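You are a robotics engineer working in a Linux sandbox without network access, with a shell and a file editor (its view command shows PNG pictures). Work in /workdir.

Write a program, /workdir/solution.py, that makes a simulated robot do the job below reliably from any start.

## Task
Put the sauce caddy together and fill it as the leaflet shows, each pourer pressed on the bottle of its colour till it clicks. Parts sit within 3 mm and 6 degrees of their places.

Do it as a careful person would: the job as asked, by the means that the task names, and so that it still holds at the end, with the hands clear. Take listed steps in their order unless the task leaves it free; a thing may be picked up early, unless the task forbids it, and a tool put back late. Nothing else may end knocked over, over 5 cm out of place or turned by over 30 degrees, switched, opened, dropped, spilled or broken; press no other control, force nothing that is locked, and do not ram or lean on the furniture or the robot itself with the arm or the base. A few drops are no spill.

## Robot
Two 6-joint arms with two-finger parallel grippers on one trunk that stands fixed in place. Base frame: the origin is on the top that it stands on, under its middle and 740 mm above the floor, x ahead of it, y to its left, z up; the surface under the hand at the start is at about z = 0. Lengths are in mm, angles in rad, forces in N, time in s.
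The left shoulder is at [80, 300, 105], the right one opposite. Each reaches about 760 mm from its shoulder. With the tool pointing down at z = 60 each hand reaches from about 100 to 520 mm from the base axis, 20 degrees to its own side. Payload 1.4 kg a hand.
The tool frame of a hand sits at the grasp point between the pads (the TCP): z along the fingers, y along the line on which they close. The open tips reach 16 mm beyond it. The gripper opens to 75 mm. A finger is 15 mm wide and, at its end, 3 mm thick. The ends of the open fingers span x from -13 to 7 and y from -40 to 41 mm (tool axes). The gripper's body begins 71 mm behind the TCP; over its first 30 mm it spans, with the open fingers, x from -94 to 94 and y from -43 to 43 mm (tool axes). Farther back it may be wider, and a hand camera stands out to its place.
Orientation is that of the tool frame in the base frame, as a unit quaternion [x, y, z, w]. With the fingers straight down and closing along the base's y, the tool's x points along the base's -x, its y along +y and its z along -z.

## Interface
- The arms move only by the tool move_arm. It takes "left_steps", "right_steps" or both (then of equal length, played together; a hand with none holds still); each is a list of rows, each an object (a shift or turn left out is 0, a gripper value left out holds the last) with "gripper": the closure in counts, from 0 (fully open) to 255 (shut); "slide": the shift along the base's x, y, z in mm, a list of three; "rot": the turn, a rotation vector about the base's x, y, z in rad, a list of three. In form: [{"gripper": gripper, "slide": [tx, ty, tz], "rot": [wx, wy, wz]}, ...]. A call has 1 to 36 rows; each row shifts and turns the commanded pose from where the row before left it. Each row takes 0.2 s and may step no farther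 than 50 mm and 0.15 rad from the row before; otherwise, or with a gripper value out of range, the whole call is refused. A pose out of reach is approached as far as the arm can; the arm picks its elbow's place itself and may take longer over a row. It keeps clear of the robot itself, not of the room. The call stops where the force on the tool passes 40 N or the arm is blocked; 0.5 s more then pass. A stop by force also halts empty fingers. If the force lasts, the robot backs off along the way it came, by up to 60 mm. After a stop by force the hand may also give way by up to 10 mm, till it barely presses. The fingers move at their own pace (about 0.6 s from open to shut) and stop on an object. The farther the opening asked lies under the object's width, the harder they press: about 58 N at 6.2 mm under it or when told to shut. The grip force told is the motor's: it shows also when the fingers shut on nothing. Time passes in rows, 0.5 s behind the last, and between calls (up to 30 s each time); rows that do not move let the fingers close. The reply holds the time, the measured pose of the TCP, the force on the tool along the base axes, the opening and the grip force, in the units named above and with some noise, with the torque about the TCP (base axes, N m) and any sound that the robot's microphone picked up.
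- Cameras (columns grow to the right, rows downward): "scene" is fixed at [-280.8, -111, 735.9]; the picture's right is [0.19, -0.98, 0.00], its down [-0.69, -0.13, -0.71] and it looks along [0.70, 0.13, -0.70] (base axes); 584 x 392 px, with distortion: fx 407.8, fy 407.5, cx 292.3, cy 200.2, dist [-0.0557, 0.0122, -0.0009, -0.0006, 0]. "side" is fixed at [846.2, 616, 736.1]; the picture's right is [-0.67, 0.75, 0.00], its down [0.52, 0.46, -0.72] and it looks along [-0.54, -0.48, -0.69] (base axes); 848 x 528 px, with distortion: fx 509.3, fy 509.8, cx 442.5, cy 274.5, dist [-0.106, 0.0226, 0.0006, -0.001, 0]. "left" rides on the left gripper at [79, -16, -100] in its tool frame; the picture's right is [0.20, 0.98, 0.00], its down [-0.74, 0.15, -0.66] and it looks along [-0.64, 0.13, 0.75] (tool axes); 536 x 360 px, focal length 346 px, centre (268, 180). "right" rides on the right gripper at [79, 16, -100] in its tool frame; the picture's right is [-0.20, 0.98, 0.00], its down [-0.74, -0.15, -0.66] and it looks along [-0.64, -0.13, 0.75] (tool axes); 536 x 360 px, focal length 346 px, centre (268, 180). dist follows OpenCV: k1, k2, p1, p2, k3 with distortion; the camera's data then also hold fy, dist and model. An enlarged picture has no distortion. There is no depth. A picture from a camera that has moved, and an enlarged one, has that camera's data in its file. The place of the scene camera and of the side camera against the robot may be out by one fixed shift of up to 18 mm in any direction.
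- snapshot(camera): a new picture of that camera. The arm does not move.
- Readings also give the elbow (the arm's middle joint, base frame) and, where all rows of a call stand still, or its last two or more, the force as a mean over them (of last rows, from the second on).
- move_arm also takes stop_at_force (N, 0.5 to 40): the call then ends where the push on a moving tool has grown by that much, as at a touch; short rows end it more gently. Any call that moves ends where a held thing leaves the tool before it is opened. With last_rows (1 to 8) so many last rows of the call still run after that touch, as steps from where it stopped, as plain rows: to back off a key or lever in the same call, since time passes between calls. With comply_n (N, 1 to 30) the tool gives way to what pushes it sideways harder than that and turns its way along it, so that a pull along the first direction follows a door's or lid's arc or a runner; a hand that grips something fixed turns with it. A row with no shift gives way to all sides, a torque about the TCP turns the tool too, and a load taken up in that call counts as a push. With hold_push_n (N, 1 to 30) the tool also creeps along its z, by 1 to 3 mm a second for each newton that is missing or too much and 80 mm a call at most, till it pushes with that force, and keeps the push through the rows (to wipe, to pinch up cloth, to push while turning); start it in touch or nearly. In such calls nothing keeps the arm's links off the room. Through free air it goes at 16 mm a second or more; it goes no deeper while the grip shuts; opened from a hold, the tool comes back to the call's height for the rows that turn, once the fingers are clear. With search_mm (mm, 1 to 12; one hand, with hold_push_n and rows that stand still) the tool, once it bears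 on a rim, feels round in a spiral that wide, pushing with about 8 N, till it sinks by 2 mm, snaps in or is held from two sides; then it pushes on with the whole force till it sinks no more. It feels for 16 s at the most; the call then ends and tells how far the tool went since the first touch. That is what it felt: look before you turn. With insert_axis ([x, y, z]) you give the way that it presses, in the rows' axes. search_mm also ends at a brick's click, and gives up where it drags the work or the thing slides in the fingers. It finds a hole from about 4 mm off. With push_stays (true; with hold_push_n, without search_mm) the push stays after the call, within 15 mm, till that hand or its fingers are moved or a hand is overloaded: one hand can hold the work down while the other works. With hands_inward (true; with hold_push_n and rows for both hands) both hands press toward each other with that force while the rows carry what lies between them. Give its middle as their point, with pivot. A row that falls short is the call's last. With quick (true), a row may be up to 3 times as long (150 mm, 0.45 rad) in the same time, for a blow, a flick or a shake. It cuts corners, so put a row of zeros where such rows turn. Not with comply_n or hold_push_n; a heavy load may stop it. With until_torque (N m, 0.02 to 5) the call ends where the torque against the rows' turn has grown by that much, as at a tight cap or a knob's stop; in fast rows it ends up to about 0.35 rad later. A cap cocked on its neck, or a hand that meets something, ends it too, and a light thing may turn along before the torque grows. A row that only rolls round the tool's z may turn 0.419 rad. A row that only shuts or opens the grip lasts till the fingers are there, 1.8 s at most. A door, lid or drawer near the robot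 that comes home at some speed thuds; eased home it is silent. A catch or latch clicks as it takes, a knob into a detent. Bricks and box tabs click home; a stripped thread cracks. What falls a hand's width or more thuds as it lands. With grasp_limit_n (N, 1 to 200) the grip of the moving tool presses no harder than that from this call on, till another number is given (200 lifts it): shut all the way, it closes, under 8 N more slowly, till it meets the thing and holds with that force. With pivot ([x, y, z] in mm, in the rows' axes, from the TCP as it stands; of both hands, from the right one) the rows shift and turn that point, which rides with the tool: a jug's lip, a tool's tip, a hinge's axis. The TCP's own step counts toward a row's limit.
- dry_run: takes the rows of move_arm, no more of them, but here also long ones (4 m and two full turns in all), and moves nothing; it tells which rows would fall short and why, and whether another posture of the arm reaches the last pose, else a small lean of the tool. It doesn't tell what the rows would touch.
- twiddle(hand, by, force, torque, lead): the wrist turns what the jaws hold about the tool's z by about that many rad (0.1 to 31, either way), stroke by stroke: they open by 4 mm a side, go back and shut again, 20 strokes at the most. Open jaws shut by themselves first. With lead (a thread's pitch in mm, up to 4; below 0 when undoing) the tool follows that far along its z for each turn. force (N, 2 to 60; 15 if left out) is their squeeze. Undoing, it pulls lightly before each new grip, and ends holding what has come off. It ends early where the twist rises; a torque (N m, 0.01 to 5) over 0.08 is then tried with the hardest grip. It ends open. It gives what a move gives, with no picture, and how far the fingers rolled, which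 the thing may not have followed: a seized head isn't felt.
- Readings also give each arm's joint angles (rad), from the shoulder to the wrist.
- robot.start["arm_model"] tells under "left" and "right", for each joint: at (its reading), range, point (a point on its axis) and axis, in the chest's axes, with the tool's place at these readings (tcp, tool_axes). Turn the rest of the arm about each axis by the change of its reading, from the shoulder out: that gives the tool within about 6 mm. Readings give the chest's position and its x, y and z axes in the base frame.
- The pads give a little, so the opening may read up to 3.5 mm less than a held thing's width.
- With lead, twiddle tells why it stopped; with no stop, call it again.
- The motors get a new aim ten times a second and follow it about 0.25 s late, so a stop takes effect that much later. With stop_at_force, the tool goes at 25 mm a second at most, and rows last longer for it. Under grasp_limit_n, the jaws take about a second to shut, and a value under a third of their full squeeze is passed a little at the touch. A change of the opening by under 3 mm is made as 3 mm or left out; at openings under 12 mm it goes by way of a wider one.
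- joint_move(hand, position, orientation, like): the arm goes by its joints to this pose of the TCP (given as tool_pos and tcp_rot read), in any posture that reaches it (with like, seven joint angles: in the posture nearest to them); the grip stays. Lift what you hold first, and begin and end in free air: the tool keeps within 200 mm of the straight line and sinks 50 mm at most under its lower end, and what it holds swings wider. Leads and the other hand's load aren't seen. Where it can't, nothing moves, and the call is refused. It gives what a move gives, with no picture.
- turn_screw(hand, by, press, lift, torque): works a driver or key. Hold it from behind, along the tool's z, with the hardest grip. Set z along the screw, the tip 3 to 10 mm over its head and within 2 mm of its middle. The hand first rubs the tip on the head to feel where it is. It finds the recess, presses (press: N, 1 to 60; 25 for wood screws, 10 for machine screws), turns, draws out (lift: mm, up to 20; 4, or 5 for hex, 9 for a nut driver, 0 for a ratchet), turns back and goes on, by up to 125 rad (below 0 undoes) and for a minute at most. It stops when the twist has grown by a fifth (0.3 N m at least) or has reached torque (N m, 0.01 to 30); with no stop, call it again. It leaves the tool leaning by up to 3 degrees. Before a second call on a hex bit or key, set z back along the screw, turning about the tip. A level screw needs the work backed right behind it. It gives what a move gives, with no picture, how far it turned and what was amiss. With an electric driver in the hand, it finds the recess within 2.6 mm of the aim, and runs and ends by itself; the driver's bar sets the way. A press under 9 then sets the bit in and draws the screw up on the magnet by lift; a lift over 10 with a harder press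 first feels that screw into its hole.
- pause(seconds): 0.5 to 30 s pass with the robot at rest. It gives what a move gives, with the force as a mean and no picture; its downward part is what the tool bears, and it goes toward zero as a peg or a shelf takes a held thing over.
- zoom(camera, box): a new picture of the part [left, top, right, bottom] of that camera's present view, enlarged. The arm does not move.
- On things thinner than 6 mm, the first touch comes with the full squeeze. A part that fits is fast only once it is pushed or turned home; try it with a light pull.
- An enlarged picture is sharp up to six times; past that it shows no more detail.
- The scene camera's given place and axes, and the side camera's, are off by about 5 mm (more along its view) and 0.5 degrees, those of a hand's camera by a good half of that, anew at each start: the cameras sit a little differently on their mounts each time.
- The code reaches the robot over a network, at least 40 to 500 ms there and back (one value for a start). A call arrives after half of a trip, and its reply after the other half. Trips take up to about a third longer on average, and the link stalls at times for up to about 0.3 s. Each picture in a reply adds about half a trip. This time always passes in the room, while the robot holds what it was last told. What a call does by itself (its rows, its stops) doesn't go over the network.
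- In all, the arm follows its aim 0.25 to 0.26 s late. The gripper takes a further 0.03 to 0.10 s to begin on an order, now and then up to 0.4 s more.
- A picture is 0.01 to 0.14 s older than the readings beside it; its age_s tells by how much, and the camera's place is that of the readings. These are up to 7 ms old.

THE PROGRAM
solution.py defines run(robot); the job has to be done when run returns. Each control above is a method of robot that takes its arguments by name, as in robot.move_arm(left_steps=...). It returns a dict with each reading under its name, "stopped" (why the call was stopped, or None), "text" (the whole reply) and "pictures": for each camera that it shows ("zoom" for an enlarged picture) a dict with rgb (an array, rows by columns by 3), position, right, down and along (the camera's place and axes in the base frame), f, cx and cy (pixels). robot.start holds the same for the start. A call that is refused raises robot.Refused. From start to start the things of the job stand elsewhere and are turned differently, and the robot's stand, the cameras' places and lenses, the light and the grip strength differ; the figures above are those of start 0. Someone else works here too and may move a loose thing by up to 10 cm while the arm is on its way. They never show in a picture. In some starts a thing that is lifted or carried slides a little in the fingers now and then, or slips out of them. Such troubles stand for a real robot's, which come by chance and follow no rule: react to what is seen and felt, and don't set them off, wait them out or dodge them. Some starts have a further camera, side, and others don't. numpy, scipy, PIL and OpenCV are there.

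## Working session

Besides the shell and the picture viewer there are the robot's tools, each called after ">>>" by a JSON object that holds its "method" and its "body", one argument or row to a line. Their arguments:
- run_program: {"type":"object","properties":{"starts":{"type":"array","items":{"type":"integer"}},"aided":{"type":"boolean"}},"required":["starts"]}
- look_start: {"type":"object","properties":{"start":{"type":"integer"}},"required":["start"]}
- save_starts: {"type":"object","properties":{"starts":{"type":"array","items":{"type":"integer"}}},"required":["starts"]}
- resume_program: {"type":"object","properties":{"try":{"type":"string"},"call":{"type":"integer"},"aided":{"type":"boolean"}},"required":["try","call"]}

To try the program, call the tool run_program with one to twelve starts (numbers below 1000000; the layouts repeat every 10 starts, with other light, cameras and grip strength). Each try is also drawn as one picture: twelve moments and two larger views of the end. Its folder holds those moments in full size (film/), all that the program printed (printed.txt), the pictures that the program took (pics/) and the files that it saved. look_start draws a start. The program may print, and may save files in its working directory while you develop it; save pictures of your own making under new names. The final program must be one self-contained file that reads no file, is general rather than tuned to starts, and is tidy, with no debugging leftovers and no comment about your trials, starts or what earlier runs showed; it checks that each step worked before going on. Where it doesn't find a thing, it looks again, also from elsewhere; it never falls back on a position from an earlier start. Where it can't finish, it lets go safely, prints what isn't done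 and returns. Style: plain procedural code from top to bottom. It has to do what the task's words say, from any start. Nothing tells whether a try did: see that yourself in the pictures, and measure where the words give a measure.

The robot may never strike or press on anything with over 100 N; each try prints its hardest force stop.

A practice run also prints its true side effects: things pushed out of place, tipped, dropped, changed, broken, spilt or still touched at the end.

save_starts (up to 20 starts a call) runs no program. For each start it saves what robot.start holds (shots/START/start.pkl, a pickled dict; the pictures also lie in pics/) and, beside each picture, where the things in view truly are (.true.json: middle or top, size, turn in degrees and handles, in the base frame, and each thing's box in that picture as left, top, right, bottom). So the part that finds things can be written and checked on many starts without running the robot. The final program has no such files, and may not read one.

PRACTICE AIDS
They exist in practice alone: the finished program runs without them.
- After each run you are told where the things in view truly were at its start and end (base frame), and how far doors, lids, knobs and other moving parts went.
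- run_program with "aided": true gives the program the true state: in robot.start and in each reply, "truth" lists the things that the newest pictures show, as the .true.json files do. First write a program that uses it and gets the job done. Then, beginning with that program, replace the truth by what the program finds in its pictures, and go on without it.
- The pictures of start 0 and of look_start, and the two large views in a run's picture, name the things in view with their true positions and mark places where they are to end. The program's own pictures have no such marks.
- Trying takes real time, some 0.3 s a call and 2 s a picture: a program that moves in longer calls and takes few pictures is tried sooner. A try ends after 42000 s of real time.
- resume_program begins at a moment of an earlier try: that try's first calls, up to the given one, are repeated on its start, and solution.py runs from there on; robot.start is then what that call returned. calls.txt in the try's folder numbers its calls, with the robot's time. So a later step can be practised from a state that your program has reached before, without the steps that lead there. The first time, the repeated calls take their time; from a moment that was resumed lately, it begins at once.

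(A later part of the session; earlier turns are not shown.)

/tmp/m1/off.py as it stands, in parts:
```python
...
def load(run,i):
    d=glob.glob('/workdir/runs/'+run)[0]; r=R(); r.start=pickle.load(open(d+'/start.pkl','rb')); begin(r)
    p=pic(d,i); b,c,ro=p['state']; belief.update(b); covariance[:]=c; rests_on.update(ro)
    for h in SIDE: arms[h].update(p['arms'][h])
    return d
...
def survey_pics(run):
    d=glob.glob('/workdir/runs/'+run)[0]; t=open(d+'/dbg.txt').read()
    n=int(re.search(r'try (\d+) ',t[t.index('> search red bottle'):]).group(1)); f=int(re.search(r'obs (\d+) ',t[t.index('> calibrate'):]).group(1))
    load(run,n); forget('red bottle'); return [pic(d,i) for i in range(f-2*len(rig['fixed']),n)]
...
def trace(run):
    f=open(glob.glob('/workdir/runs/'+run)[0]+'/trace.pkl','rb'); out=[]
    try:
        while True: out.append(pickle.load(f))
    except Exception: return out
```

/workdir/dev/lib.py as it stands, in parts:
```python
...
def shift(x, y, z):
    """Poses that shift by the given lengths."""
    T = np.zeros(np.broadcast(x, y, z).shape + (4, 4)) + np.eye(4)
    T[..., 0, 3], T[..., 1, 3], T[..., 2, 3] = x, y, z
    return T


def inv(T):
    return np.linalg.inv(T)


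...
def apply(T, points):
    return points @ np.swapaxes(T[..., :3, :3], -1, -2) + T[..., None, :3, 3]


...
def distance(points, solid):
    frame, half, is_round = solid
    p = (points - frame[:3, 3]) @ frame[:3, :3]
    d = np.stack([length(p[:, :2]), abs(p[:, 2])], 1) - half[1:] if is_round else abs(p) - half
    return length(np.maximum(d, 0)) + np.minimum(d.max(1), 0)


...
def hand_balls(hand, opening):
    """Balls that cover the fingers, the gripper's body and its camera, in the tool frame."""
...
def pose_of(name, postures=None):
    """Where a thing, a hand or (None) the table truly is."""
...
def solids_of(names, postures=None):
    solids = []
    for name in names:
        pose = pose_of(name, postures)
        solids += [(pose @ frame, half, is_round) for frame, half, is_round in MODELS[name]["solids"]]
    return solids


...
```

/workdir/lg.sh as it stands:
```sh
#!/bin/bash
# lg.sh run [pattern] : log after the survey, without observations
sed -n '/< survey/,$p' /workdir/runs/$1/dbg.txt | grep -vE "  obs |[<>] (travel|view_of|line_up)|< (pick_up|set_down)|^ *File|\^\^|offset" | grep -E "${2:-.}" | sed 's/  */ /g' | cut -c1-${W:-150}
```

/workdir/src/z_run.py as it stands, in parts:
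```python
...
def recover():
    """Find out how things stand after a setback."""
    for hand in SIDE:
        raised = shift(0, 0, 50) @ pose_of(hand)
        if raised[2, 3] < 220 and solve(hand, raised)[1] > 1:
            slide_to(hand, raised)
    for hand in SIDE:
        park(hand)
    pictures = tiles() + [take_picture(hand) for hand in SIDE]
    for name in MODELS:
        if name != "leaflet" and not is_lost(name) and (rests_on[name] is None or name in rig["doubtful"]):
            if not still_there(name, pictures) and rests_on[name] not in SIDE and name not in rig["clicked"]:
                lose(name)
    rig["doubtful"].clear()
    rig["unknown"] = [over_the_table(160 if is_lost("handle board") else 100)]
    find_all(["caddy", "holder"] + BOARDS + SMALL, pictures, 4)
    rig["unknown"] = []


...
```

```bash
cd /workdir; W=170 ./lg.sh 029_start135 'SETBACK|JUMP|SCORE|INSPECT|guess|plan|placed|DROP|FAILED|STOPPED' | sed -n '/plan red pourer/,$p' | head -100
```

```text
 654 plan red pourer left cost 1.0 tilt 20
 663 JUMP red pourer [ 2. 80. 0.] on None at [318.0, 381.0, 15.0] tilt 0
 663 SETBACK the red pourer is not where it was
 728 guess red pourer None lean 0 [316.1 382.1 0.6] 0.8454785864786285
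 728 plan red pourer left cost 1.0 tilt 20
 737 JUMP red pourer [ -2.5 -81.2 -0.6] on None at [318.0, 381.0, 15.0] tilt 0
 815 STOPPED stopped in row 2 (left hand): touch
 823 placed red bottle bel [-0.1 1.4 -0. ] lean 0.1 true [-0.4 1.4 -0. ] tilt 0 0
 823 plan blue pourer left cost 0.9 tilt 10
1034 JUMP blue bottle [-4. -1. 4.] on caddy at [351.0, 54.0, 61.0] tilt 1
1036 JUMP blue bottle [ 3.5 1. -3.6] on left at [351.0, 54.0, 61.0] tilt 1
1054 placed blue bottle bel [-0.9 -1. 0.1] lean 0.1 true [-1.4 -1. -0.1] tilt 0 0
1054 plan yellow pourer left cost 0.6 tilt 10
1258 placed yellow bottle bel [ 0.4 -0.8 -0. ] lean 0.1 true [-0.3 -1.4 -0.1] tilt 0 0
1258 plan chilli pot left cost 0.9 tilt 10
1301 STOPPED stopped in row 3 (left hand): touch
1318 STOPPED stopped in row 3 (left hand): touch
1330 STOPPED stopped in row 2 (left hand): touch
1343 STOPPED stopped in row 3 (left hand): touch
1358 STOPPED stopped in row 3 (left hand): touch
1371 STOPPED stopped in row 3 (left hand): touch
1384 STOPPED stopped in row 3 (left hand): touch
1398 STOPPED stopped in row 3 (left hand): touch
1411 STOPPED stopped in row 3 (left hand): touch
1423 STOPPED stopped in row 4 (left hand): touch
1438 STOPPED stopped in row 3 (left hand): touch
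1452 STOPPED stopped in row 2 (left hand): touch
1453 SETBACK the chilli pot does not go in
1477 STOPPED stopped in row 3 (left hand): touch
1495 STOPPED stopped in row 4 (left hand): touch
1505 STOPPED stopped in row 3 (left hand): touch
1517 STOPPED stopped in row 3 (left hand): touch
1527 STOPPED stopped in row 4 (left hand): touch
1539 STOPPED stopped in row 3 (left hand): touch
1552 STOPPED stopped in row 3 (left hand): touch
1586 placed chilli pot bel [-0.4 1.5 -0. ] lean 0.2 true [-0.8 2.4 0.2] tilt 0 0
1586 plan chilli pot left cost 1.5 tilt 10
1617 placed chilli pot bel [ 0.3 -0.6 -0. ] lean 0.2 true [-0.8 -0.6 0.2] tilt 0 0
1617 plan pepper shaker left cost 0.9 tilt 0
1671 placed pepper shaker bel [-0.1 -0.3 -0. ] lean 0.2 true [-0.8 -0. 0.1] tilt 0 0
1671 plan toothpick pot left cost 0.9 tilt 0
1692 JUMP toothpick pot [ 39.3 -91.4 -85.7] on left at [306.0, -74.0, 22.0] tilt 90
1692 STOPPED stopped in row 8 (left hand): the held thing left the tool; the commanded pose is now the measured one
1693 SETBACK the toothpick pot slipped out
1729 guess toothpick pot None lean 89 [316.9 -98. 21.4] 0.7794087432674267
1729 plan hold toothpick pot right cost 1.7 instead of 2.9
1729 plan toothpick pot left cost 2.9 tilt 49
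1743 JUMP toothpick pot [-35.3 85.1 87. ] on None at [306.0, -74.0, 22.0] tilt 90
1770 JUMP toothpick pot [-2.1 4.7 -6.4] on left at [254.0, 71.0, 154.0] tilt 164
1778 JUMP toothpick pot [-1. -1.4 4.9] on left at [351.0, 137.0, 87.0] tilt 179
1798 placed toothpick pot bel [ 0.5 -1.2 0.1] lean 0.2 true [ 0.3 -1.4 -0.1] tilt 180 0
1835 INSPECT [] [0.1 0.3 0.6 1.7 1.5 0.9 0. 0. 0. 0.8 0.3 1.1]
1844 SCORE fir 1.2 sec 1.1 han 0.0 red 2.6 blu 1.6 yel 1.9 red 2.6 blu 1.7 yel 2.0 chi 0.6 pep 0.9 too 1.6/180
```

```bash
cd /workdir/dev; cat > t58.py <<'E'
from off import *
import sys
run,a,b=sys.argv[1],float(sys.argv[2]),float(sys.argv[3]); h=sys.argv[4]
for c,st,k,r in trace(run):
    if a<=r['time']<=b:
        rows=k.get(h+'_steps')
        print(c,'%.1f'%r['time'],st[-3:-1],len(rows or []),np.sum([x.get('slide',[0,0,0]) for x in rows or [{}]],0),'pos',r[h+'_tool_pos'],'F',r[h+'_force'],'w',r[h+'_width'],(r['stopped'] or '')[:40],r.get('heard',''))
E
python3 t58.py 029_start131 936 962 right; cat show.py | head -30
```

```text
747 937.0 ['slide_to', 'send'] 1 [ 0.71 -0.8  -2.03] pos [477.8, -29.6, 109.7] F [-1.5, -0.2, -1.6] w 43.3  
748 939.4 ['slide_to', 'send'] 9 [ -0.26   0.19 -41.97] pos [479.2, -29.7, 67.0] F [1.5, 0.2, 0.2] w 43.3  
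749 940.2 ['slide_to', 'send'] 1 [-0.01  0.01 -1.5 ] pos [478.8, -29.8, 66.3] F [1.8, 1.1, -0.9] w 43.3  
753 941.6 ['slide_to', 'send'] 1 [ 1.42 -1.42  0.54] pos [480.8, -30.6, 66.8] F [-1.8, -1.0, -2.7] w 43.3  
754 942.4 ['slide_to', 'send'] 1 [-0.8  -0.42 -0.12] pos [479.8, -31.4, 66.0] F [5.0, 2.2, 0.4] w 43.3  
755 943.2 ['slide_to', 'send'] 1 [-0.2   0.06  0.36] pos [479.2, -31.3, 66.0] F [4.7, 1.8, -1.6] w 43.3  
756 944.0 ['slide_to', 'send'] 1 [ 0.16 -0.    0.36] pos [479.4, -30.8, 67.0] F [-1.8, -0.3, -2.3] w 43.3  
757 945.0 ['slide_to', 'send'] 1 [-0.01  0.01 -2.  ] pos [477.9, -31.4, 64.4] F [4.6, 0.5, -1.3] w 43.3 stopped in row 1 (right hand): the force 
758 945.8 ['slide_to', 'send'] 1 [0.93 0.07 0.12] pos [478.7, -30.9, 65.3] F [-1.6, 0.0, -1.3] w 43.3  
759 946.6 ['slide_to', 'send'] 1 [ 0.45 -0.23 -0.42] pos [479.9, -30.3, 65.8] F [-2.3, -0.5, -1.4] w 43.3  
760 947.4 ['slide_to', 'send'] 1 [-0.27 -0.59 -0.72] pos [479.3, -31.2, 63.9] F [-4.8, -1.2, -1.7] w 43.3  
761 953.5 ['let_go', 'set_opening'] 1 [0 0 0] pos [479.3, -30.8, 63.9] F [-1.7, -0.6, -0.7] w 47.2  
762 955.3 ['slide_to', 'send'] 6 [ 0.31 -0.22 44.24] pos [480.6, -34.7, 104.9] F [1.9, -0.1, -2.0] w 54.2  
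# show.py run ids... : pictures with the fitted outlines
import sys,pickle,cv2,numpy as np,glob
d=glob.glob('/workdir/runs/'+sys.argv[1])[0]; M=[]
f=open(d+'/marks.pkl','rb')
try:
    while True: M.append(pickle.load(f))
except Exception: pass
ims=[]; a=sys.argv[2:]; W=int(a.pop(0)[1:]) if a[0][0]=='w' else 536; bare=a[0]=='bare' and a.pop(0)
for i in map(int,a):
    p=pickle.load(open(d+'/p%03d.pkl'%i,'rb')); im=cv2.imdecode(p['rgb'],1); im=np.clip(255*(im/255.)**.75,0,255).astype('u1'); k=W/im.shape[1]
    im=cv2.resize(im,None,fx=k,fy=k,interpolation=cv2.INTER_AREA if k<1 else cv2.INTER_CUBIC)
    for n,m in ({m[1]:m for m in M if m[0]==i} if not bare else {}).items():
        for u,v in ((m[3]+.5)*k).astype(int):
            if 0<=u<im.shape[1] and 0<=v<im.shape[0]: im[v,u]=(0,255,0) if m[2] else (255,0,255)
    cv2.putText(im,'%d %s'%(i,p['camera']),(3,14),0,.5,(0,255,255)); c=np.zeros((int(W*.675),W,3),'u1'); c[:im.shape[0]]=im[:len(c),:W]; ims.append(c)
n=max(1,min(len(ims),1620//W))
while len(ims)%n: ims.append(ims[0]*0)
cv2.imwrite('/workdir/m.png',np.vstack([np.hstack(ims[i:i+n]) for i in range(0,len(ims),n)]))
```

```bash
cd /workdir; W=170 ./lg.sh 029_start135 'lined|lowered|gripped|plan' | sed -n '/1258 plan chilli/,/1586/p' | head -48
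```

```text
1258 plan chilli pot left cost 0.9 tilt 10
1280 gripped chilli pot width 43.6 force 33.3
1300 lined chilli pot bel [12.1 -8.4 44.5] lean 3.5 true [14.2 -8.6 45.1] tilt 4 0 F [-5.9 3.8 -4.7]
1301 lowered chilli pot bel [10.4 -7.2 39.8] lean 2.7 true [10.2 -6.6 40.1] tilt 3 0 F [-3. 2. -3.2]
1316 lined chilli pot bel [ 25.9 -15.5 45.4] lean 6.5 true [ 25.2 -15.6 45.1] tilt 7 0 F [-7.1 3.1 -4.6]
1318 lowered chilli pot bel [ 15.9 -10.1 41.1] lean 4.4 true [14.2 -8.6 42.1] tilt 4 0 F [-3.8 2.9 -3.2]
1329 lined chilli pot bel [ 23. -14.3 43.8] lean 6.0 true [ 23.2 -13.6 43.2] tilt 6 0 F [-3.5 2.4 -3.5]
1330 lowered chilli pot bel [ 21.7 -13.9 40.7] lean 5.5 true [ 20.2 -11.6 41.2] tilt 5 0 F [-3.4 2.9 -2.8]
1342 lined chilli pot bel [ 29.5 -16.3 43.8] lean 7.2 true [ 29.2 -16.6 43.2] tilt 7 0 F [ 4.7 -3.7 -1.3]
1343 lowered chilli pot bel [ 22.5 -12.4 40.1] lean 5.5 true [ 20.2 -11.6 41.2] tilt 5 0 F [-3.5 3.5 -3.2]
1357 lined chilli pot bel [ 25.6 -17.5 44.5] lean 6.6 true [ 26.2 -16.6 44.2] tilt 7 0 F [ 3.3 -1.8 -0.2]
1358 lowered chilli pot bel [ 18.9 -13.5 40.5] lean 5.2 true [ 18.2 -11.6 40.2] tilt 5 0 F [-4.8 1.9 -2.2]
1369 lined chilli pot bel [ 30.2 -18.8 42.9] lean 7.1 true [ 30.2 -18.6 42.2] tilt 7 0 F [ 4.8 -3.3 0.8]
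1371 lowered chilli pot bel [ 26.3 -16.3 41.4] lean 6.4 true [ 24.2 -15.6 41.2] tilt 6 0 F [-3.5 2.2 -4. ]
1382 lined chilli pot bel [ 23.5 -12.8 43. ] lean 5.8 true [ 23.2 -13.6 43.2] tilt 6 0 F [-4.3 2.9 -3.8]
1384 lowered chilli pot bel [ 17.6 -10.5 40.1] lean 5.0 true [17.2 -9.6 41.2] tilt 5 0 F [-4.3 2.9 -2.9]
1397 lined chilli pot bel [ 20.4 -15.3 42.5] lean 5.4 true [ 21.2 -14.6 42.2] tilt 6 0 F [-0.6 1.1 -1.9]
1398 lowered chilli pot bel [ 19.8 -14.4 40.6] lean 5.1 true [ 19.2 -13.6 41.2] tilt 5 0 F [-4. 2.1 -3.3]
1409 lined chilli pot bel [ 33. -17.3 44.2] lean 7.6 true [ 32.2 -17.6 45.2] tilt 8 0 F [-5.9 3.7 -4.9]
1411 lowered chilli pot bel [ 26.4 -14.1 39.8] lean 5.9 true [ 24.2 -12.6 41.2] tilt 6 0 F [-5.8 3.8 -3.4]
1422 lined chilli pot bel [ 16.4 -10.3 42.1] lean 4.6 true [15.2 -8.6 42.2] tilt 4 0 F [ 4.8 -1.4 0.6]
1423 lowered chilli pot bel [14.7 -9.3 39.4] lean 4.3 true [14.2 -7.6 40.2] tilt 4 0 F [-2.7 1.9 -2.3]
1437 lined chilli pot bel [ 31.1 -20.2 45. ] lean 7.6 true [ 31.2 -19.6 45.2] tilt 8 0 F [-3.8 2.2 -4.5]
1438 lowered chilli pot bel [ 21. -14.1 39.5] lean 5.1 true [ 20.2 -12.6 40.2] tilt 5 0 F [-4.3 2.9 -1.7]
1450 lined chilli pot bel [21.3 -9.6 44.2] lean 5.2 true [ 20.2 -10.6 45.2] tilt 5 0 F [-5.6 3.3 -3.1]
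1452 lowered chilli pot bel [ 21.5 -10.1 41.3] lean 5.1 true [19.2 -9.6 42.2] tilt 5 0 F [-4. 2.2 -2.5]
1476 lined chilli pot bel [-0.1 0.5 46.7] lean 0.7 true [-0.8 1.4 47.2] tilt 1 0 F [-4. 1.9 -2. ]
1477 lowered chilli pot bel [-2.9 1.9 38.3] lean 1.3 true [-3.8 2.4 39.2] tilt 1 0 F [-1.8 1. -2. ]
1493 lined chilli pot bel [ 1. -0.9 45.8] lean 0.2 true [ 0.2 0.3 45.2] tilt 0 0 F [ 2.7 -2. 0.6]
1495 lowered chilli pot bel [-2.4 1.7 37.1] lean 0.7 true [-3.8 2.3 37.2] tilt 1 0 F [ 0.7 -0.4 -1. ]
1504 lined chilli pot bel [-0. -1. 45.6] lean 0.2 true [-1.8 -0.6 45.2] tilt 0 0 F [ 5.3 -2.6 -0.1]
1505 lowered chilli pot bel [-4.3 1.1 39.6] lean 1.5 true [-5.8 1.4 40.2] tilt 2 0 F [-3.1 0.7 -2.8]
1515 lined chilli pot bel [ 0.5 1. 46. ] lean 0.3 true [-0.8 0.4 46.2] tilt 0 0 F [-3.8 1.7 -3.6]
1517 lowered chilli pot bel [-3. 3. 39.8] lean 1.1 true [-5.8 3.4 40.2] tilt 2 0 F [-2.3 2.4 -2.2]
1526 lined chilli pot bel [-1.5 0.1 45.5] lean 0.3 true [-1.8 1.4 45.2] tilt 1 0 F [ 3. -0.8 0.1]
1527 lowered chilli pot bel [-7.4 2.9 40.3] lean 0.9 true [-8.8 5.4 41.2] tilt 1 0 F [-2.7 2.5 -1.4]
1538 lined chilli pot bel [ 1.2 -0.9 45. ] lean 0.2 true [ 0.2 -1.7 45.2] tilt 0 0 F [-1.3 0.3 -2.3]
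1539 lowered chilli pot bel [-2.4 1.8 38. ] lean 1.4 true [-4.8 1.3 38.2] tilt 1 0 F [-2.3 0.6 -1.9]
1550 lined chilli pot bel [-2.3 3.1 45.7] lean 0.6 true [-4.8 4.3 45.2] tilt 1 0 F [ 3.8 -1.8 0.4]
1552 lowered chilli pot bel [-5.4 5. 39.8] lean 1.0 true [-7.8 6.3 40.2] tilt 2 0 F [-1.9 1.9 -2.8]
1565 lined chilli pot bel [-3.4 -1.1 45.4] lean 0.7 true [-4.8 0.4 45.2] tilt 1 0 F [-0.9 1.7 -1.8]
1568 lowered chilli pot bel [-3.9 0.3 3.3] lean 1.0 true [-5.8 1.4 3.2] tilt 1 0 F [ 3.1 -1.7 -0.5]
1586 plan chilli pot left cost 1.5 tilt 10
```

```bash
cd /workdir/dev; cat > t58.py <<'E'
from off import *
import sys
run,a,b=sys.argv[1],float(sys.argv[2]),float(sys.argv[3]); h=sys.argv[4]
np.set_printoptions(precision=1)
for c,st,k,r in trace(run):
    if a<=r['time']<=b:
        rows=k.get(h+'_steps')
        print(c,'%.1f'%r['time'],st[-3] if st[-3]!='slide_to' else st[-4],len(rows or []),np.sum([x.get('slide',[0,0,0]) for x in rows or [{}]],0),57.3*np.sum([x.get('rot',[0,0,0]) for x in rows or [{}]],0),'pos',r[h+'_tool_pos'],'q',np.degrees(np.delete(r[h+'_joint angles'],2)),'F',r[h+'_force'],(r['stopped'] or '')[:20],r.get('heard',''))
E
python3 t58.py 029_start135 1280 1332 left
```

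```text
859 1280.4 take_hold 1 [0 0 0] [0. 0. 0.] pos [231.4, 23.8, 64.3] q [ 57.3   8.9 108.   49.6  95.4  28.4] F [-0.4, 0.5, -0.2]  
860 1281.7 pick_up 2 [0.4 0.4 9.4] [0.1 0.1 0.1] pos [231.1, 24.1, 72.0] q [ 57.3   8.7 106.5  51.6  95.4  28.4] F [0.3, -0.6, -1.8]  
861 1290.0 travel 34 [211.9  26.5  51.9] [-5.5  2.6 35.1] pos [442.7, 52.3, 125.6] q [32.1 41.4 47.  79.3 97.2 38.5] F [-1.8, 1.3, -2.1]  
865 1294.0 line_up 5 [-2.2 -7.2 -8.2] [-0.4  5.1 -0.4] pos [461.8, 31.4, 118.1] q [32.  49.6 34.5 82.1 94.3 38.7] F [-4.9, 2.9, -5.2]  
866 1295.2 settle 1 [-1.1  0.6 -0.1] [ 0.1  0.2 -0. ] pos [458.7, 33.0, 116.8] q [32.  49.2 35.4 82.3 94.1 38.7] F [4.7, -3.1, -1.0]  
867 1296.3 settle 1 [-1.   0.7  0. ] [ 0.1  0.2 -0. ] pos [457.0, 34.0, 116.4] q [31.9 49.  35.9 82.3 94.  38.7] F [3.9, -2.7, -1.5]  
868 1297.5 settle 1 [-1.   0.7  0. ] [ 0.2  0.3 -0. ] pos [454.8, 36.1, 116.2] q [31.9 48.5 36.8 82.5 94.  38.6] F [2.6, -2.2, -1.5]  
869 1298.7 settle 1 [-1.1  0.6  0. ] [ 0.2  0.3 -0. ] pos [455.0, 34.9, 116.4] q [31.9 48.6 36.5 82.5 93.9 38.6] F [2.1, -2.2, -0.8]  
870 1299.8 settle 1 [-1.   0.7  0. ] [ 0.2  0.3 -0. ] pos [452.1, 36.5, 116.8] q [32.  48.1 37.4 82.6 94.1 38.7] F [-5.9, 3.8, -4.7]  
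871 1301.3 lead_in 9 [ -0.2  -0.5 -42.1] [-0. -0. -0.] pos [450.7, 37.6, 111.8] q [31.9 48.1 38.6 82.2 93.8 38.7] F [-3.0, 2.0, -3.2] stopped in row 3 (le 
872 1302.6 lead_in 2 [0.  0.1 7.1] [0. 0. 0.] pos [462.5, 30.2, 120.2] q [31.9 49.5 34.3 81.9 93.8 38.7] F [-4.9, 3.0, -4.1]  
873 1306.2 travel 0 [0 0 0] [0. 0. 0.] pos [462.7, 30.2, 120.5] q [31.9 49.5 34.2 81.9 93.8 38.7] F [-3.3, 2.5, -3.9]  
879 1310.6 line_up 1 [-1.1  0.8 -2. ] [-0.   0.7 -0.1] pos [464.2, 29.4, 118.8] q [31.9 49.9 33.8 81.8 93.8 38.7] F [-5.4, 1.7, -3.7]  
880 1311.7 settle 1 [-1.   0.7 -0.1] [ 0.1  0.3 -0. ] pos [464.0, 29.1, 117.7] q [31.9 50.  33.8 81.8 93.7 38.7] F [-5.4, 2.7, -4.8]  
881 1312.8 settle 1 [-1.   0.7 -0. ] [ 0.2  0.2 -0. ] pos [460.7, 31.9, 116.6] q [31.8 49.6 34.9 82.1 93.8 38.7] F [2.8, -2.4, -0.9]  
882 1314.0 settle 1 [-1.   0.6  0. ] [ 0.1  0.2 -0. ] pos [464.9, 29.4, 119.3] q [31.8 50.  33.6 81.8 93.8 38.7] F [-4.5, 2.4, -3.6]  
883 1315.1 settle 1 [-1.   0.6 -0.1] [ 0.1  0.2 -0. ] pos [460.8, 32.5, 117.0] q [31.8 49.5 34.9 82.1 93.7 38.6] F [5.6, -2.7, -0.4]  
884 1316.3 settle 1 [-1.   0.6 -0. ] [ 0.2  0.3 -0. ] pos [464.0, 30.8, 118.7] q [31.7 49.9 33.9 81.9 93.6 38.4] F [-7.1, 3.1, -4.6]  
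885 1317.8 lead_in 9 [ -0.2  -0.5 -42.1] [-0. -0. -0.] pos [454.6, 35.8, 113.6] q [31.7 48.  38.4 81.4 93.5 38.4] F [-3.8, 2.9, -3.2] stopped in row 3 (le 
886 1319.1 lead_in 2 [0.  0.1 5.2] [0. 0. 0.] pos [461.0, 32.7, 117.9] q [31.7 49.3 35.1 81.9 93.5 38.4] F [-5.7, 2.5, -3.9]  
891 1323.2 line_up 1 [ 0.7 -1.  -2.4] [-0. -0. -0.] pos [460.0, 32.4, 115.6] q [31.8 49.3 35.6 81.8 93.5 38.4] F [-1.8, 1.5, -2.5]  
892 1324.3 settle 1 [-1.   0.6  0. ] [ 0.2  0.3 -0. ] pos [460.2, 32.5, 115.1] q [31.7 49.4 35.5 81.8 93.5 38.4] F [5.2, -2.5, -1.5]  
893 1325.5 settle 1 [-1.   0.6  0.1] [ 0.2  0.3 -0. ] pos [465.3, 28.5, 115.6] q [31.9 50.5 33.5 81.7 93.7 38.4] F [6.0, -2.4, 2.1]  
894 1326.8 settle 1 [-1.   0.7  0. ] [0.1 0.2 0. ] pos [461.9, 31.9, 116.0] q [31.7 49.7 34.7 81.9 93.6 38.3] F [-5.5, 4.0, -3.9]  
895 1327.9 settle 1 [-1.1  0.6  0. ] [ 0.2  0.3 -0. ] pos [460.4, 33.1, 114.3] q [31.7 49.7 35.3 82.  93.6 38.4] F [-1.3, 2.1, -2.1]  
896 1329.0 settle 1 [-1.1  0.6  0.1] [ 0.1  0.2 -0. ] pos [461.9, 31.7, 116.6] q [31.8 49.7 34.6 81.9 93.8 38.4] F [-3.5, 2.4, -3.5]  
897 1330.4 lead_in 9 [ -0.2  -0.5 -42.1] [-0. -0. -0.] pos [460.7, 32.0, 113.4] q [31.8 49.5 35.6 81.6 93.8 38.4] F [-3.4, 2.9, -2.8] stopped in row 2 (le 
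898 1331.8 lead_in 2 [0.  0.1 5.2] [0. 0. 0.] pos [470.8, 25.4, 120.2] q [31.9 50.9 31.9 81.3 93.8 38.4] F [-5.8, 4.1, -4.1]  
```

```bash
cd /workdir/dev; python3 show.py 029_start131 214 215 216 217 218 219
```

```text
(no output)
```

View /workdir/m.png

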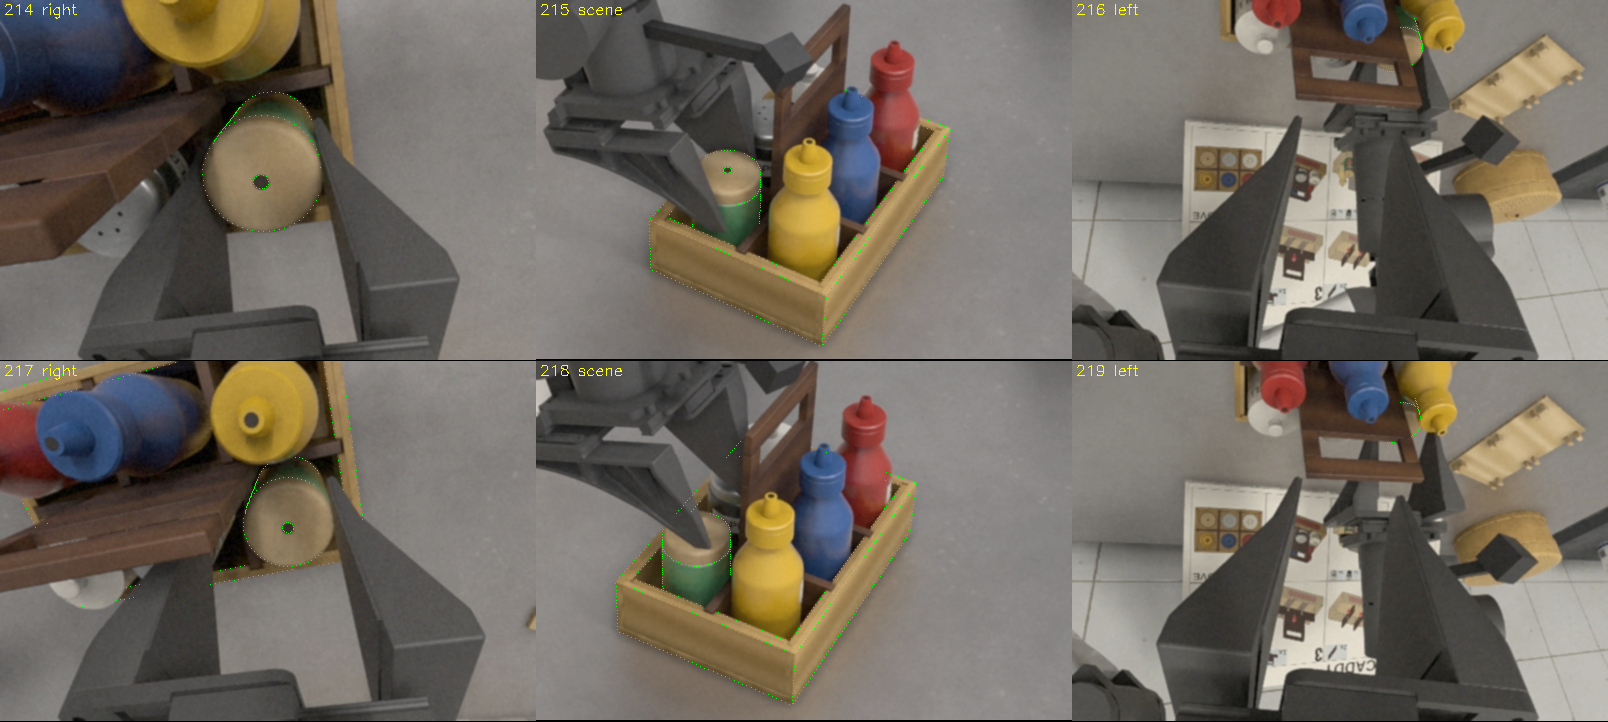

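```bash
cd /workdir; sed -n '757,765p' runs/029_start131/calls.txt | cut -c1-260; cd dev; cat > t59.py <<'E'
from off import *
import collections
D=[]
for d in sorted(glob.glob('/workdir/runs/02[89]_start*')):
    T=trace(d.split('/')[-1])
    for (c0,s0,k0,r0),(c,st,k,r),(c2,s2,k2,r2) in zip(T,T[1:],T[2:]):
        if st[-2]=='set_opening' and st[-3]=='let_go' or 'let_go' in st[-3:] and 'set_opening' in st:
            h='left' if 'left_steps' in k else 'right'
            want=75*(1-k[h+'_steps'][0]['gripper']/255)
            D.append((r['time']-r0['time'],want-r[h+'_width'],want-r2[h+'_width'],d[-12:],r['time'],r0[h+'_width'],want))
print(len(D),np.percentile([x[0] for x in D],[5,50,90,99]))
for x in sorted(D,reverse=True)[:8]: print(x)
print()
for x in sorted(D,key=lambda x:-abs(x[1]))[:8]: print(x)
E
python3 t59.py
```

```text
757 945.0 s move_arm
758 945.8 s move_arm
759 946.6 s move_arm
760 947.4 s move_arm
761 953.5 s move_arm
762 955.3 s move_arm
763 955.4 s snapshot
764 955.5 s zoom
765 955.7 s snapshot
432 [0.9  1.1  1.4  1.97]
(6.100000000000023, 7.211764705882345, 0.21176470588234508, '029_start131', 953.5, 43.3, 54.41176470588235)
(5.7000000000000455, 5.423529411764704, 0.0235294117647058, '028_start111', 1055.3, 42.9, 53.8235294117647)
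(2.1000000000000227, 0.08823529411765207, 0.08823529411765207, '029_start143', 217.8, 42.5, 65.58823529411765)
(2.099999999999909, -0.17058823529411882, -0.17058823529411882, '029_start147', 640.8, 42.5, 53.529411764705884)
(2.0, -0.0235294117647058, -0.0235294117647058, '028_start114', 339.4, 5.1, 16.176470588235293)
(1.900000000000091, 0.12352941176470011, 0.12352941176470011, '028_start114', 1041.9, 27.9, 38.8235294117647)
(1.8000000000000114, -0.21176470588234508, -0.21176470588234508, '028_start118', 508.1, 42.7, 65.58823529411765)
(1.7000000000000455, 0.10588235294117965, 0.10588235294117965, '028_start114', 1218.3, 43.8, 54.70588235294118)

(6.100000000000023, 7.211764705882345, 0.21176470588234508, '029_start131', 953.5, 43.3, 54.41176470588235)
(5.7000000000000455, 5.423529411764704, 0.0235294117647058, '028_start111', 1055.3, 42.9, 53.8235294117647)
(1.0, 0.5, 0.5, '028_start115', 208.4, 16.4, 40.0)
(0.9000000000000057, 0.5, 0.5, '028_start116', 176.0, 7.6, 30.0)
(1.3000000000000114, -0.5, -0.5, '029_start147', 238.4, 16.3, 40.0)
(1.0, 0.3999999999999986, 0.3999999999999986, '028_start110', 186.3, 7.7, 30.0)
(1.1000000000000227, 0.3999999999999986, 0.3999999999999986, '028_start111', 203.3, 7.8, 30.0)
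(1.0, -0.3999999999999986, -0.3999999999999986, '028_start113', 292.4, 8.5, 30.0)
```

```bash
cd /workdir; W=170 ./lg.sh 028_start111 | awk '$1>=1020 && $1<=1075' | head -30; cd dev; python3 t58.py 028_start111 1046 1060 right | cut -c1-200; python3 - <<'E'
from off import *
for run,t in (('028_start111',1055.3),('029_start131',953.5)):
    for c,st,k,r in trace(run):
        if abs(r['time']-t)<0.01: print(k,{a:b for a,b in r.items() if a!='truth' and 'elbow' not in a and 'chest' not in a and 'arm_model' not in a and 'joint' not in a})
E
```

```text
1022 gripped toothpick pot width 42.9 force 33.8
1023 > lead_in toothpick pot caddy
1037 lined toothpick pot bel [ 0.9 -0.3 45. ] lean 0.1 true [-0.3 2.3 44.9] tilt 0 0 F [ 1.9 1.1 -1.4]
1040 lowered toothpick pot bel [ 0.4 -0.7 5.1] lean 0.2 true [-1.3 2.3 5.9] tilt 0 0 F [-1.2 -0.4 -0.6]
1040 < lead_in None cpu 0.6
1040 > set_down toothpick pot caddy
1050 seated toothpick pot bel [ 0.4 -0.4 0.4] lean 0.0 true [-0.3 1.3 -0.1] tilt 1 0 F [5.5 2.7 0.4]
1057 placed toothpick pot bel [-0. -0. -0.] lean 0.2 true [-0.3 0.3 -0.1] tilt 0 0
1057 > inspect
784 1046.8 settle 1 [-0.3 -0.2 -0.3] [ 0.1  0.2 -0.2] pos [472.4, -36.2, 66.0] q [ 21.3  41.9  66.7  66.4  70.  108. ] F [-1.0, -0.4, -2.6]  
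785 1047.9 set_down 2 [-0.  0. -2.] [-0.  0.  0.] pos [472.3, -35.6, 65.1] q [ 21.3  42.   66.9  66.2  69.9 108. ] F [2.1, -0.5, 1.1]  
786 1048.8 settle 1 [0.2 0.1 0.4] [ 0.1 -0.1  0. ] pos [472.2, -35.6, 65.2] q [ 21.3  42.   66.9  66.2  69.9 108. ] F [1.3, 1.1, 0.4]  
787 1049.6 settle 1 [0.3 0.1 0.3] [ 0.1 -0.1  0. ] pos [472.7, -35.3, 65.6] q [ 21.2  41.8  67.1  65.8  69.6 108. ] F [5.5, 2.7, 0.4]  
788 1055.3 let_go 1 [0 0 0] [0. 0. 0.] pos [472.2, -35.6, 65.4] q [ 21.2  41.8  67.2  65.8  69.6 108. ] F [2.3, 0.3, -0.4]  
789 1057.2 let_go 6 [ 0.1 -0.9 44.7] [ 0.2  0.1 -0.2] pos [474.0, -35.8, 111.9] q [ 21.1  41.7  57.   75.6  69.5 107.8] F [-3.7, -0.5, -1.8]  
{'right_steps': [{'gripper': 72}]} {'stopped': None, 'time': 1055.3, 'left_tool_pos': [292.7, 394.8, 469.4], 'left_tcp_rot': [-0.133, 0.754, 0.136, 0.629], 'left_force': [-0.4, 0.0, 0.3], 'left_mean force': [0.06, 0.1, -0.07], 'left_wrist_torque': [-0.02, 0.02, 0.03], 'left_width': 39.0, 'left_grasp_force': 0.1, 'right_tool_pos': [472.2, -35.6, 65.4], 'right_tcp_rot': [0.669, 0.72, 0.116, -0.141], 'right_force': [2.3, 0.3, -0.4], 'right_mean force': [2.69, 0.92, -0.31], 'right_wrist_torque': [0.0, 0.05, 0.02], 'right_width': 48.4, 'right_grasp_force': 0.0}
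{'right_steps': [{'gripper': 70}]} {'stopped': None, 'time': 953.5, 'left_tool_pos': [367.9, 43.2, 243.7], 'left_tcp_rot': [0.645, 0.726, -0.04, 0.236], 'left_force': [-0.8, -0.2, -0.7], 'left_mean force': [0.09, 0.01, 0.06], 'left_wrist_torque': [-0.02, 0.0, -0.01], 'left_width': 38.6, 'left_grasp_force': 0.1, 'right_tool_pos': [479.3, -30.8, 63.9], 'right_tcp_rot': [0.661, 0.727, 0.117, -0.144], 'right_force': [-1.7, -0.6, -0.7], 'right_mean force': [-1.72, -0.59, -0.67], 'right_wrist_torque': [0.02, -0.01, 0.02], 'right_width': 47.2, 'right_grasp_force': 0.0}
```

```bash
cd /workdir/dev; cat > t60.py <<'E'
from off import *
import sys
for run,i in (('029_start131',214),('028_start111',None)):
    if i is None:
        import re
        t=open('/workdir/runs/'+run+'/dbg.txt').read(); i=int(re.findall(r'obs (\d+) right toothpick',t[:t.index('seated toothpick')])[-1])
    load(run,i); T=pose_of('right'); C=inv(pose_of('caddy'))
    print(run,i,'tool in caddy',(C@T)[:3].round(2).tolist())
    for w in (43,48,54):
      for up in (0,10,20,30,45):
        b=hand_balls('right',w); P=apply(shift(0,0,up)@T,b[:,:3]); o=[]
        for n in ('handle board','pepper shaker','caddy','yellow bottle','yellow pourer'):
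            g=np.min([distance(P,s) for s in solids_of([n])],0)-b[:,3]; k=g.argmin(); o.append('%s %.1f'%(n[:8],g[k])+(' ball %s at %s'%(b[k].round(0),apply(C,P[k][None])[0].round(0)) if n[0]=='h' else ''))
        print(w,up,' | '.join(o))
E
python3 t60.py; python3 show.py 029_start131 w800 bare 215 218
```

```text
029_start131 214 tool in caddy [[0.01, 1.0, -0.01, 58.35], [0.94, -0.01, 0.33, -29.17], [0.33, -0.01, -0.94, 67.25]]
43 0 handle b 14.6 ball [  5. -23.  14.   2.] at [ 35. -19.  56.] | pepper s 7.6 | caddy 5.4 | yellow b 30.2 | yellow p 49.6
43 10 handle b 14.6 ball [  5. -23.  14.   2.] at [ 35. -19.  66.] | pepper s 9.9 | caddy 14.6 | yellow b 30.2 | yellow p 46.1
43 20 handle b 14.6 ball [  5. -23.  14.   2.] at [ 35. -19.  76.] | pepper s 11.9 | caddy 24.4 | yellow b 30.4 | yellow p 42.7
43 30 handle b 14.6 ball [  5. -23.  14.   2.] at [ 35. -19.  86.] | pepper s 13.2 | caddy 34.3 | yellow b 32.8 | yellow p 39.4
43 45 handle b 14.7 ball [  5. -23.  14.   2.] at [ 35. -20. 101.] | pepper s 21.6 | caddy 49.2 | yellow b 39.9 | yellow p 37.8
48 0 handle b 14.6 ball [  5. -26.  14.   2.] at [ 33. -19.  56.] | pepper s 5.3 | caddy 4.3 | yellow b 31.3 | yellow p 50.5
48 10 handle b 14.6 ball [  5. -26.  14.   2.] at [ 33. -19.  66.] | pepper s 7.6 | caddy 14.1 | yellow b 31.4 | yellow p 47.1
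48 20 handle b 14.6 ball [  5. -26.  14.   2.] at [ 33. -19.  76.] | pepper s 9.4 | caddy 24.1 | yellow b 31.5 | yellow p 43.7
48 30 handle b 14.6 ball [  5. -26.  14.   2.] at [ 33. -19.  86.] | pepper s 10.8 | caddy 34.1 | yellow b 33.8 | yellow p 40.5
48 45 handle b 14.7 ball [  5. -26.  14.   2.] at [ 33. -20. 101.] | pepper s 20.1 | caddy 49.1 | yellow b 40.8 | yellow p 38.9
54 0 handle b 14.5 ball [  5. -29.  14.   2.] at [ 30. -19.  56.] | pepper s 2.7 | caddy 4.0 | yellow b 32.8 | yellow p 51.7
54 10 handle b 14.6 ball [  5. -29.  14.   2.] at [ 30. -19.  66.] | pepper s 4.8 | caddy 14.0 | yellow b 32.8 | yellow p 48.3
54 20 handle b 14.6 ball [  5. -29.  14.   2.] at [ 30. -19.  76.] | pepper s 6.4 | caddy 24.0 | yellow b 33.0 | yellow p 45.0
54 30 handle b 14.6 ball [  5. -29.  14.   2.] at [ 30. -19.  86.] | pepper s 8.0 | caddy 34.0 | yellow b 35.2 | yellow p 41.9
54 45 handle b 14.6 ball [  5. -29.  14.   2.] at [ 30. -19. 101.] | pepper s 18.0 | caddy 49.0 | yellow b 42.1 | yellow p 40.4
028_start111 232 tool in caddy [[0.01, 1.0, 0.0, 59.94], [0.94, -0.01, 0.34, -30.06], [0.34, -0.0, -0.94, 68.94]]
43 0 handle b 15.3 ball [  5. -23.  14.   2.] at [ 37. -20.  58.] | pepper s 9.2 | caddy 6.3 | yellow b 31.8 | yellow p 50.8
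43 10 handle b 15.4 ball [  5. -23.  14.   2.] at [ 37. -20.  68.] | pepper s 11.6 | caddy 16.1 | yellow b 31.9 | yellow p 47.3
43 20 handle b 15.4 ball [  5. -23.  14.   2.] at [ 37. -20.  78.] | pepper s 13.2 | caddy 26.0 | yellow b 32.2 | yellow p 43.9
43 30 handle b 15.5 ball [  5. -23.  14.   2.] at [ 37. -20.  88.] | pepper s 14.9 | caddy 36.0 | yellow b 35.0 | yellow p 40.7
43 45 handle b 15.5 ball [  5. -23.  14.   2.] at [ 37. -20. 103.] | pepper s 23.6 | caddy 51.0 | yellow b 42.2 | yellow p 39.6
48 0 handle b 15.3 ball [  5. -26.  14.   2.] at [ 34. -20.  58.] | pepper s 7.0 | caddy 5.9 | yellow b 32.8 | yellow p 51.7
48 10 handle b 15.4 ball [  5. -26.  14.   2.] at [ 34. -20.  68.] | pepper s 9.3 | caddy 15.9 | yellow b 32.9 | yellow p 48.2
48 20 handle b 15.4 ball [  5. -26.  14.   2.] at [ 34. -20.  78.] | pepper s 10.7 | caddy 25.9 | yellow b 33.2 | yellow p 44.8
48 30 handle b 15.4 ball [  5. -26.  14.   2.] at [ 34. -20.  88.] | pepper s 12.5 | caddy 35.9 | yellow b 35.9 | yellow p 41.7
48 45 handle b 15.5 ball [  5. -26.  14.   2.] at [ 34. -20. 103.] | pepper s 22.1 | caddy 50.9 | yellow b 43.1 | yellow p 40.6
54 0 handle b 15.3 ball [  5. -29.  14.   2.] at [ 31. -20.  58.] | pepper s 4.5 | caddy 5.9 | yellow b 34.2 | yellow p 52.8
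54 10 handle b 15.3 ball [  5. -29.  14.   2.] at [ 31. -20.  68.] | pepper s 6.5 | caddy 15.9 | yellow b 34.2 | yellow p 49.4
54 20 handle b 15.4 ball [  5. -29.  14.   2.] at [ 31. -20.  78.] | pepper s 7.8 | caddy 25.9 | yellow b 34.6 | yellow p 46.1
54 30 handle b 15.4 ball [  5. -29.  14.   2.] at [ 31. -20.  88.] | pepper s 9.7 | caddy 35.9 | yellow b 37.1 | yellow p 43.0
54 45 handle b 15.5 ball [  5. -29.  14.   2.] at [ 31. -20. 103.] | pepper s 20.0 | caddy 50.9 | yellow b 44.3 | yellow p 41.9
```

View /workdir/m.png

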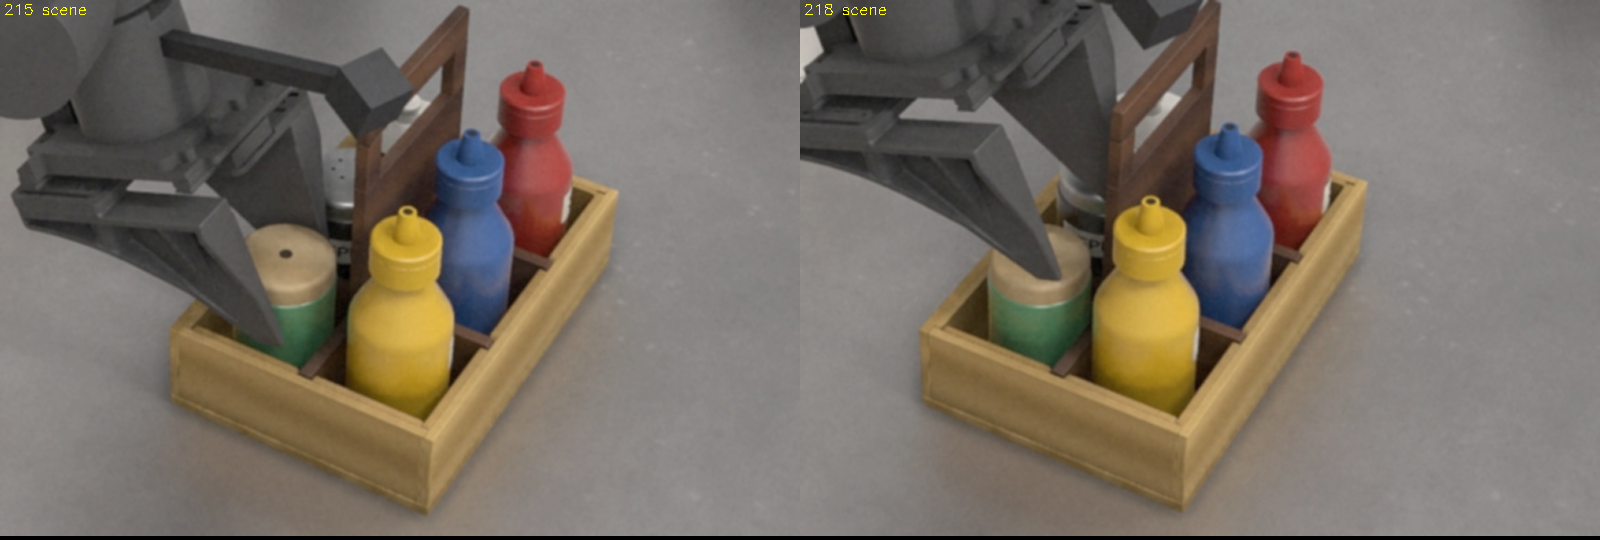

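```bash
cd /workdir/dev; python3 - <<'E'
from off import *
for run,a,b in (('029_start131',939,963),('028_start111',1046,1058)):
    for c,st,k,r in trace(run):
        if a<r['time']<b:
            print(r['time'],r['right_width'],' '.join('%s %s/%s/%s'%(t['name'][:4],[int(x) for x in t['centre']],int(t['yaw']),t['tilt']) for t in r['truth'] if t['name'] in('caddy','pepper shaker','toothpick pot','handle board','chilli pot')))
E
ls ../runs/029_start131/film
```

```text
939.4 43.3 cadd [417, -10, 23]/6/0 hand [417, -9, 81]/-174/0 chil [361, -46, 45]/-142/0 pepp [420, -38, 45]/129/0 toot [478, -31, 45]/-70/1
940.2 43.3 cadd [417, -10, 23]/6/0 hand [417, -9, 81]/-174/0 chil [361, -46, 45]/-142/0 pepp [420, -38, 45]/129/0 toot [477, -31, 43]/-70/1
941.6 43.3 cadd [417, -10, 23]/6/0 hand [417, -9, 81]/-174/0 chil [361, -46, 45]/-142/0 pepp [420, -38, 45]/129/0 toot [479, -32, 44]/-70/1
942.4 43.3 cadd [417, -10, 23]/6/0 hand [417, -9, 81]/-174/0 chil [361, -46, 45]/-142/0 pepp [420, -38, 45]/129/0 toot [478, -32, 43]/-70/1
943.2 43.3 cadd [417, -10, 23]/6/0 hand [417, -9, 81]/-174/0 chil [361, -46, 45]/-142/0 pepp [420, -38, 45]/129/0 toot [477, -32, 43]/-70/1
944.0 43.3 cadd [417, -10, 23]/6/0 hand [417, -9, 81]/-174/0 chil [361, -46, 45]/-142/0 pepp [420, -38, 45]/129/0 toot [478, -32, 44]/-70/1
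945.0 43.3 cadd [417, -10, 23]/6/0 hand [417, -9, 81]/-174/0 chil [361, -46, 45]/-142/0 pepp [420, -38, 45]/129/0 toot [477, -33, 41]/-70/1
945.8 43.3 cadd [417, -10, 23]/6/0 hand [417, -9, 81]/-174/0 chil [361, -46, 45]/-142/0 pepp [420, -38, 45]/129/0 toot [477, -32, 43]/-70/1
946.6 43.3 cadd [417, -10, 23]/6/0 hand [417, -9, 81]/-174/0 chil [361, -46, 45]/-142/0 pepp [420, -38, 45]/129/0 toot [479, -32, 43]/-70/1
947.4 43.3 cadd [417, -10, 23]/6/0 hand [417, -9, 81]/-174/0 chil [361, -46, 45]/-142/0 pepp [420, -38, 45]/129/0 toot [478, -32, 41]/-70/0
953.5 47.2 cadd [417, -10, 23]/6/0 hand [417, -9, 81]/-174/0 chil [361, -46, 45]/-142/0 pepp [419, -38, 45]/129/0 toot [477, -33, 41]/-70/0
955.3 54.2 cadd [429, -28, 23]/8/0 hand [429, -27, 81]/-172/1 chil [375, -69, 45]/-137/0 pepp [429, -54, 45]/121/1 toot [488, -47, 41]/-61/1
962.1 54.2 cadd [429, -28, 23]/8/0 hand [429, -26, 81]/-172/1 chil [375, -69, 45]/-137/0 pepp [429, -54, 45]/121/0 toot [488, -46, 41]/-61/0
1046.8 42.9 cadd [410, -12, 23]/5/0 hand [410, -12, 81]/-175/0 chil [355, -46, 45]/-123/0 pepp [412, -40, 45]/127/0 toot [471, -36, 42]/-71/1
1047.9 42.9 cadd [410, -12, 23]/5/0 hand [410, -12, 81]/-175/0 chil [355, -46, 45]/-123/0 pepp [412, -40, 45]/127/0 toot [471, -36, 41]/-71/1
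1048.8 42.9 cadd [410, -12, 23]/5/0 hand [410, -12, 81]/-175/0 chil [355, -46, 45]/-123/0 pepp [412, -40, 45]/127/0 toot [471, -36, 41]/-71/1
1049.6 42.9 cadd [410, -12, 23]/5/0 hand [410, -12, 81]/-175/0 chil [355, -46, 45]/-123/0 pepp [412, -40, 45]/127/0 toot [471, -35, 41]/-71/1
1055.3 48.4 cadd [410, -12, 23]/5/0 hand [410, -12, 81]/-175/0 chil [355, -46, 45]/-123/0 pepp [412, -40, 45]/127/0 toot [471, -35, 41]/-71/0
1057.2 53.8 cadd [410, -12, 23]/5/0 hand [410, -12, 81]/-175/0 chil [355, -46, 45]/-123/0 pepp [412, -41, 45]/127/0 toot [471, -36, 41]/-71/0
00_0s.png
01_27s.png
02_65s.png
03_123s.png
04_210s.png
05_262s.png
06_364s.png
07_450s.png
08_624s.png
09_770s.png
10_1005s.png
11_1025s.png
```

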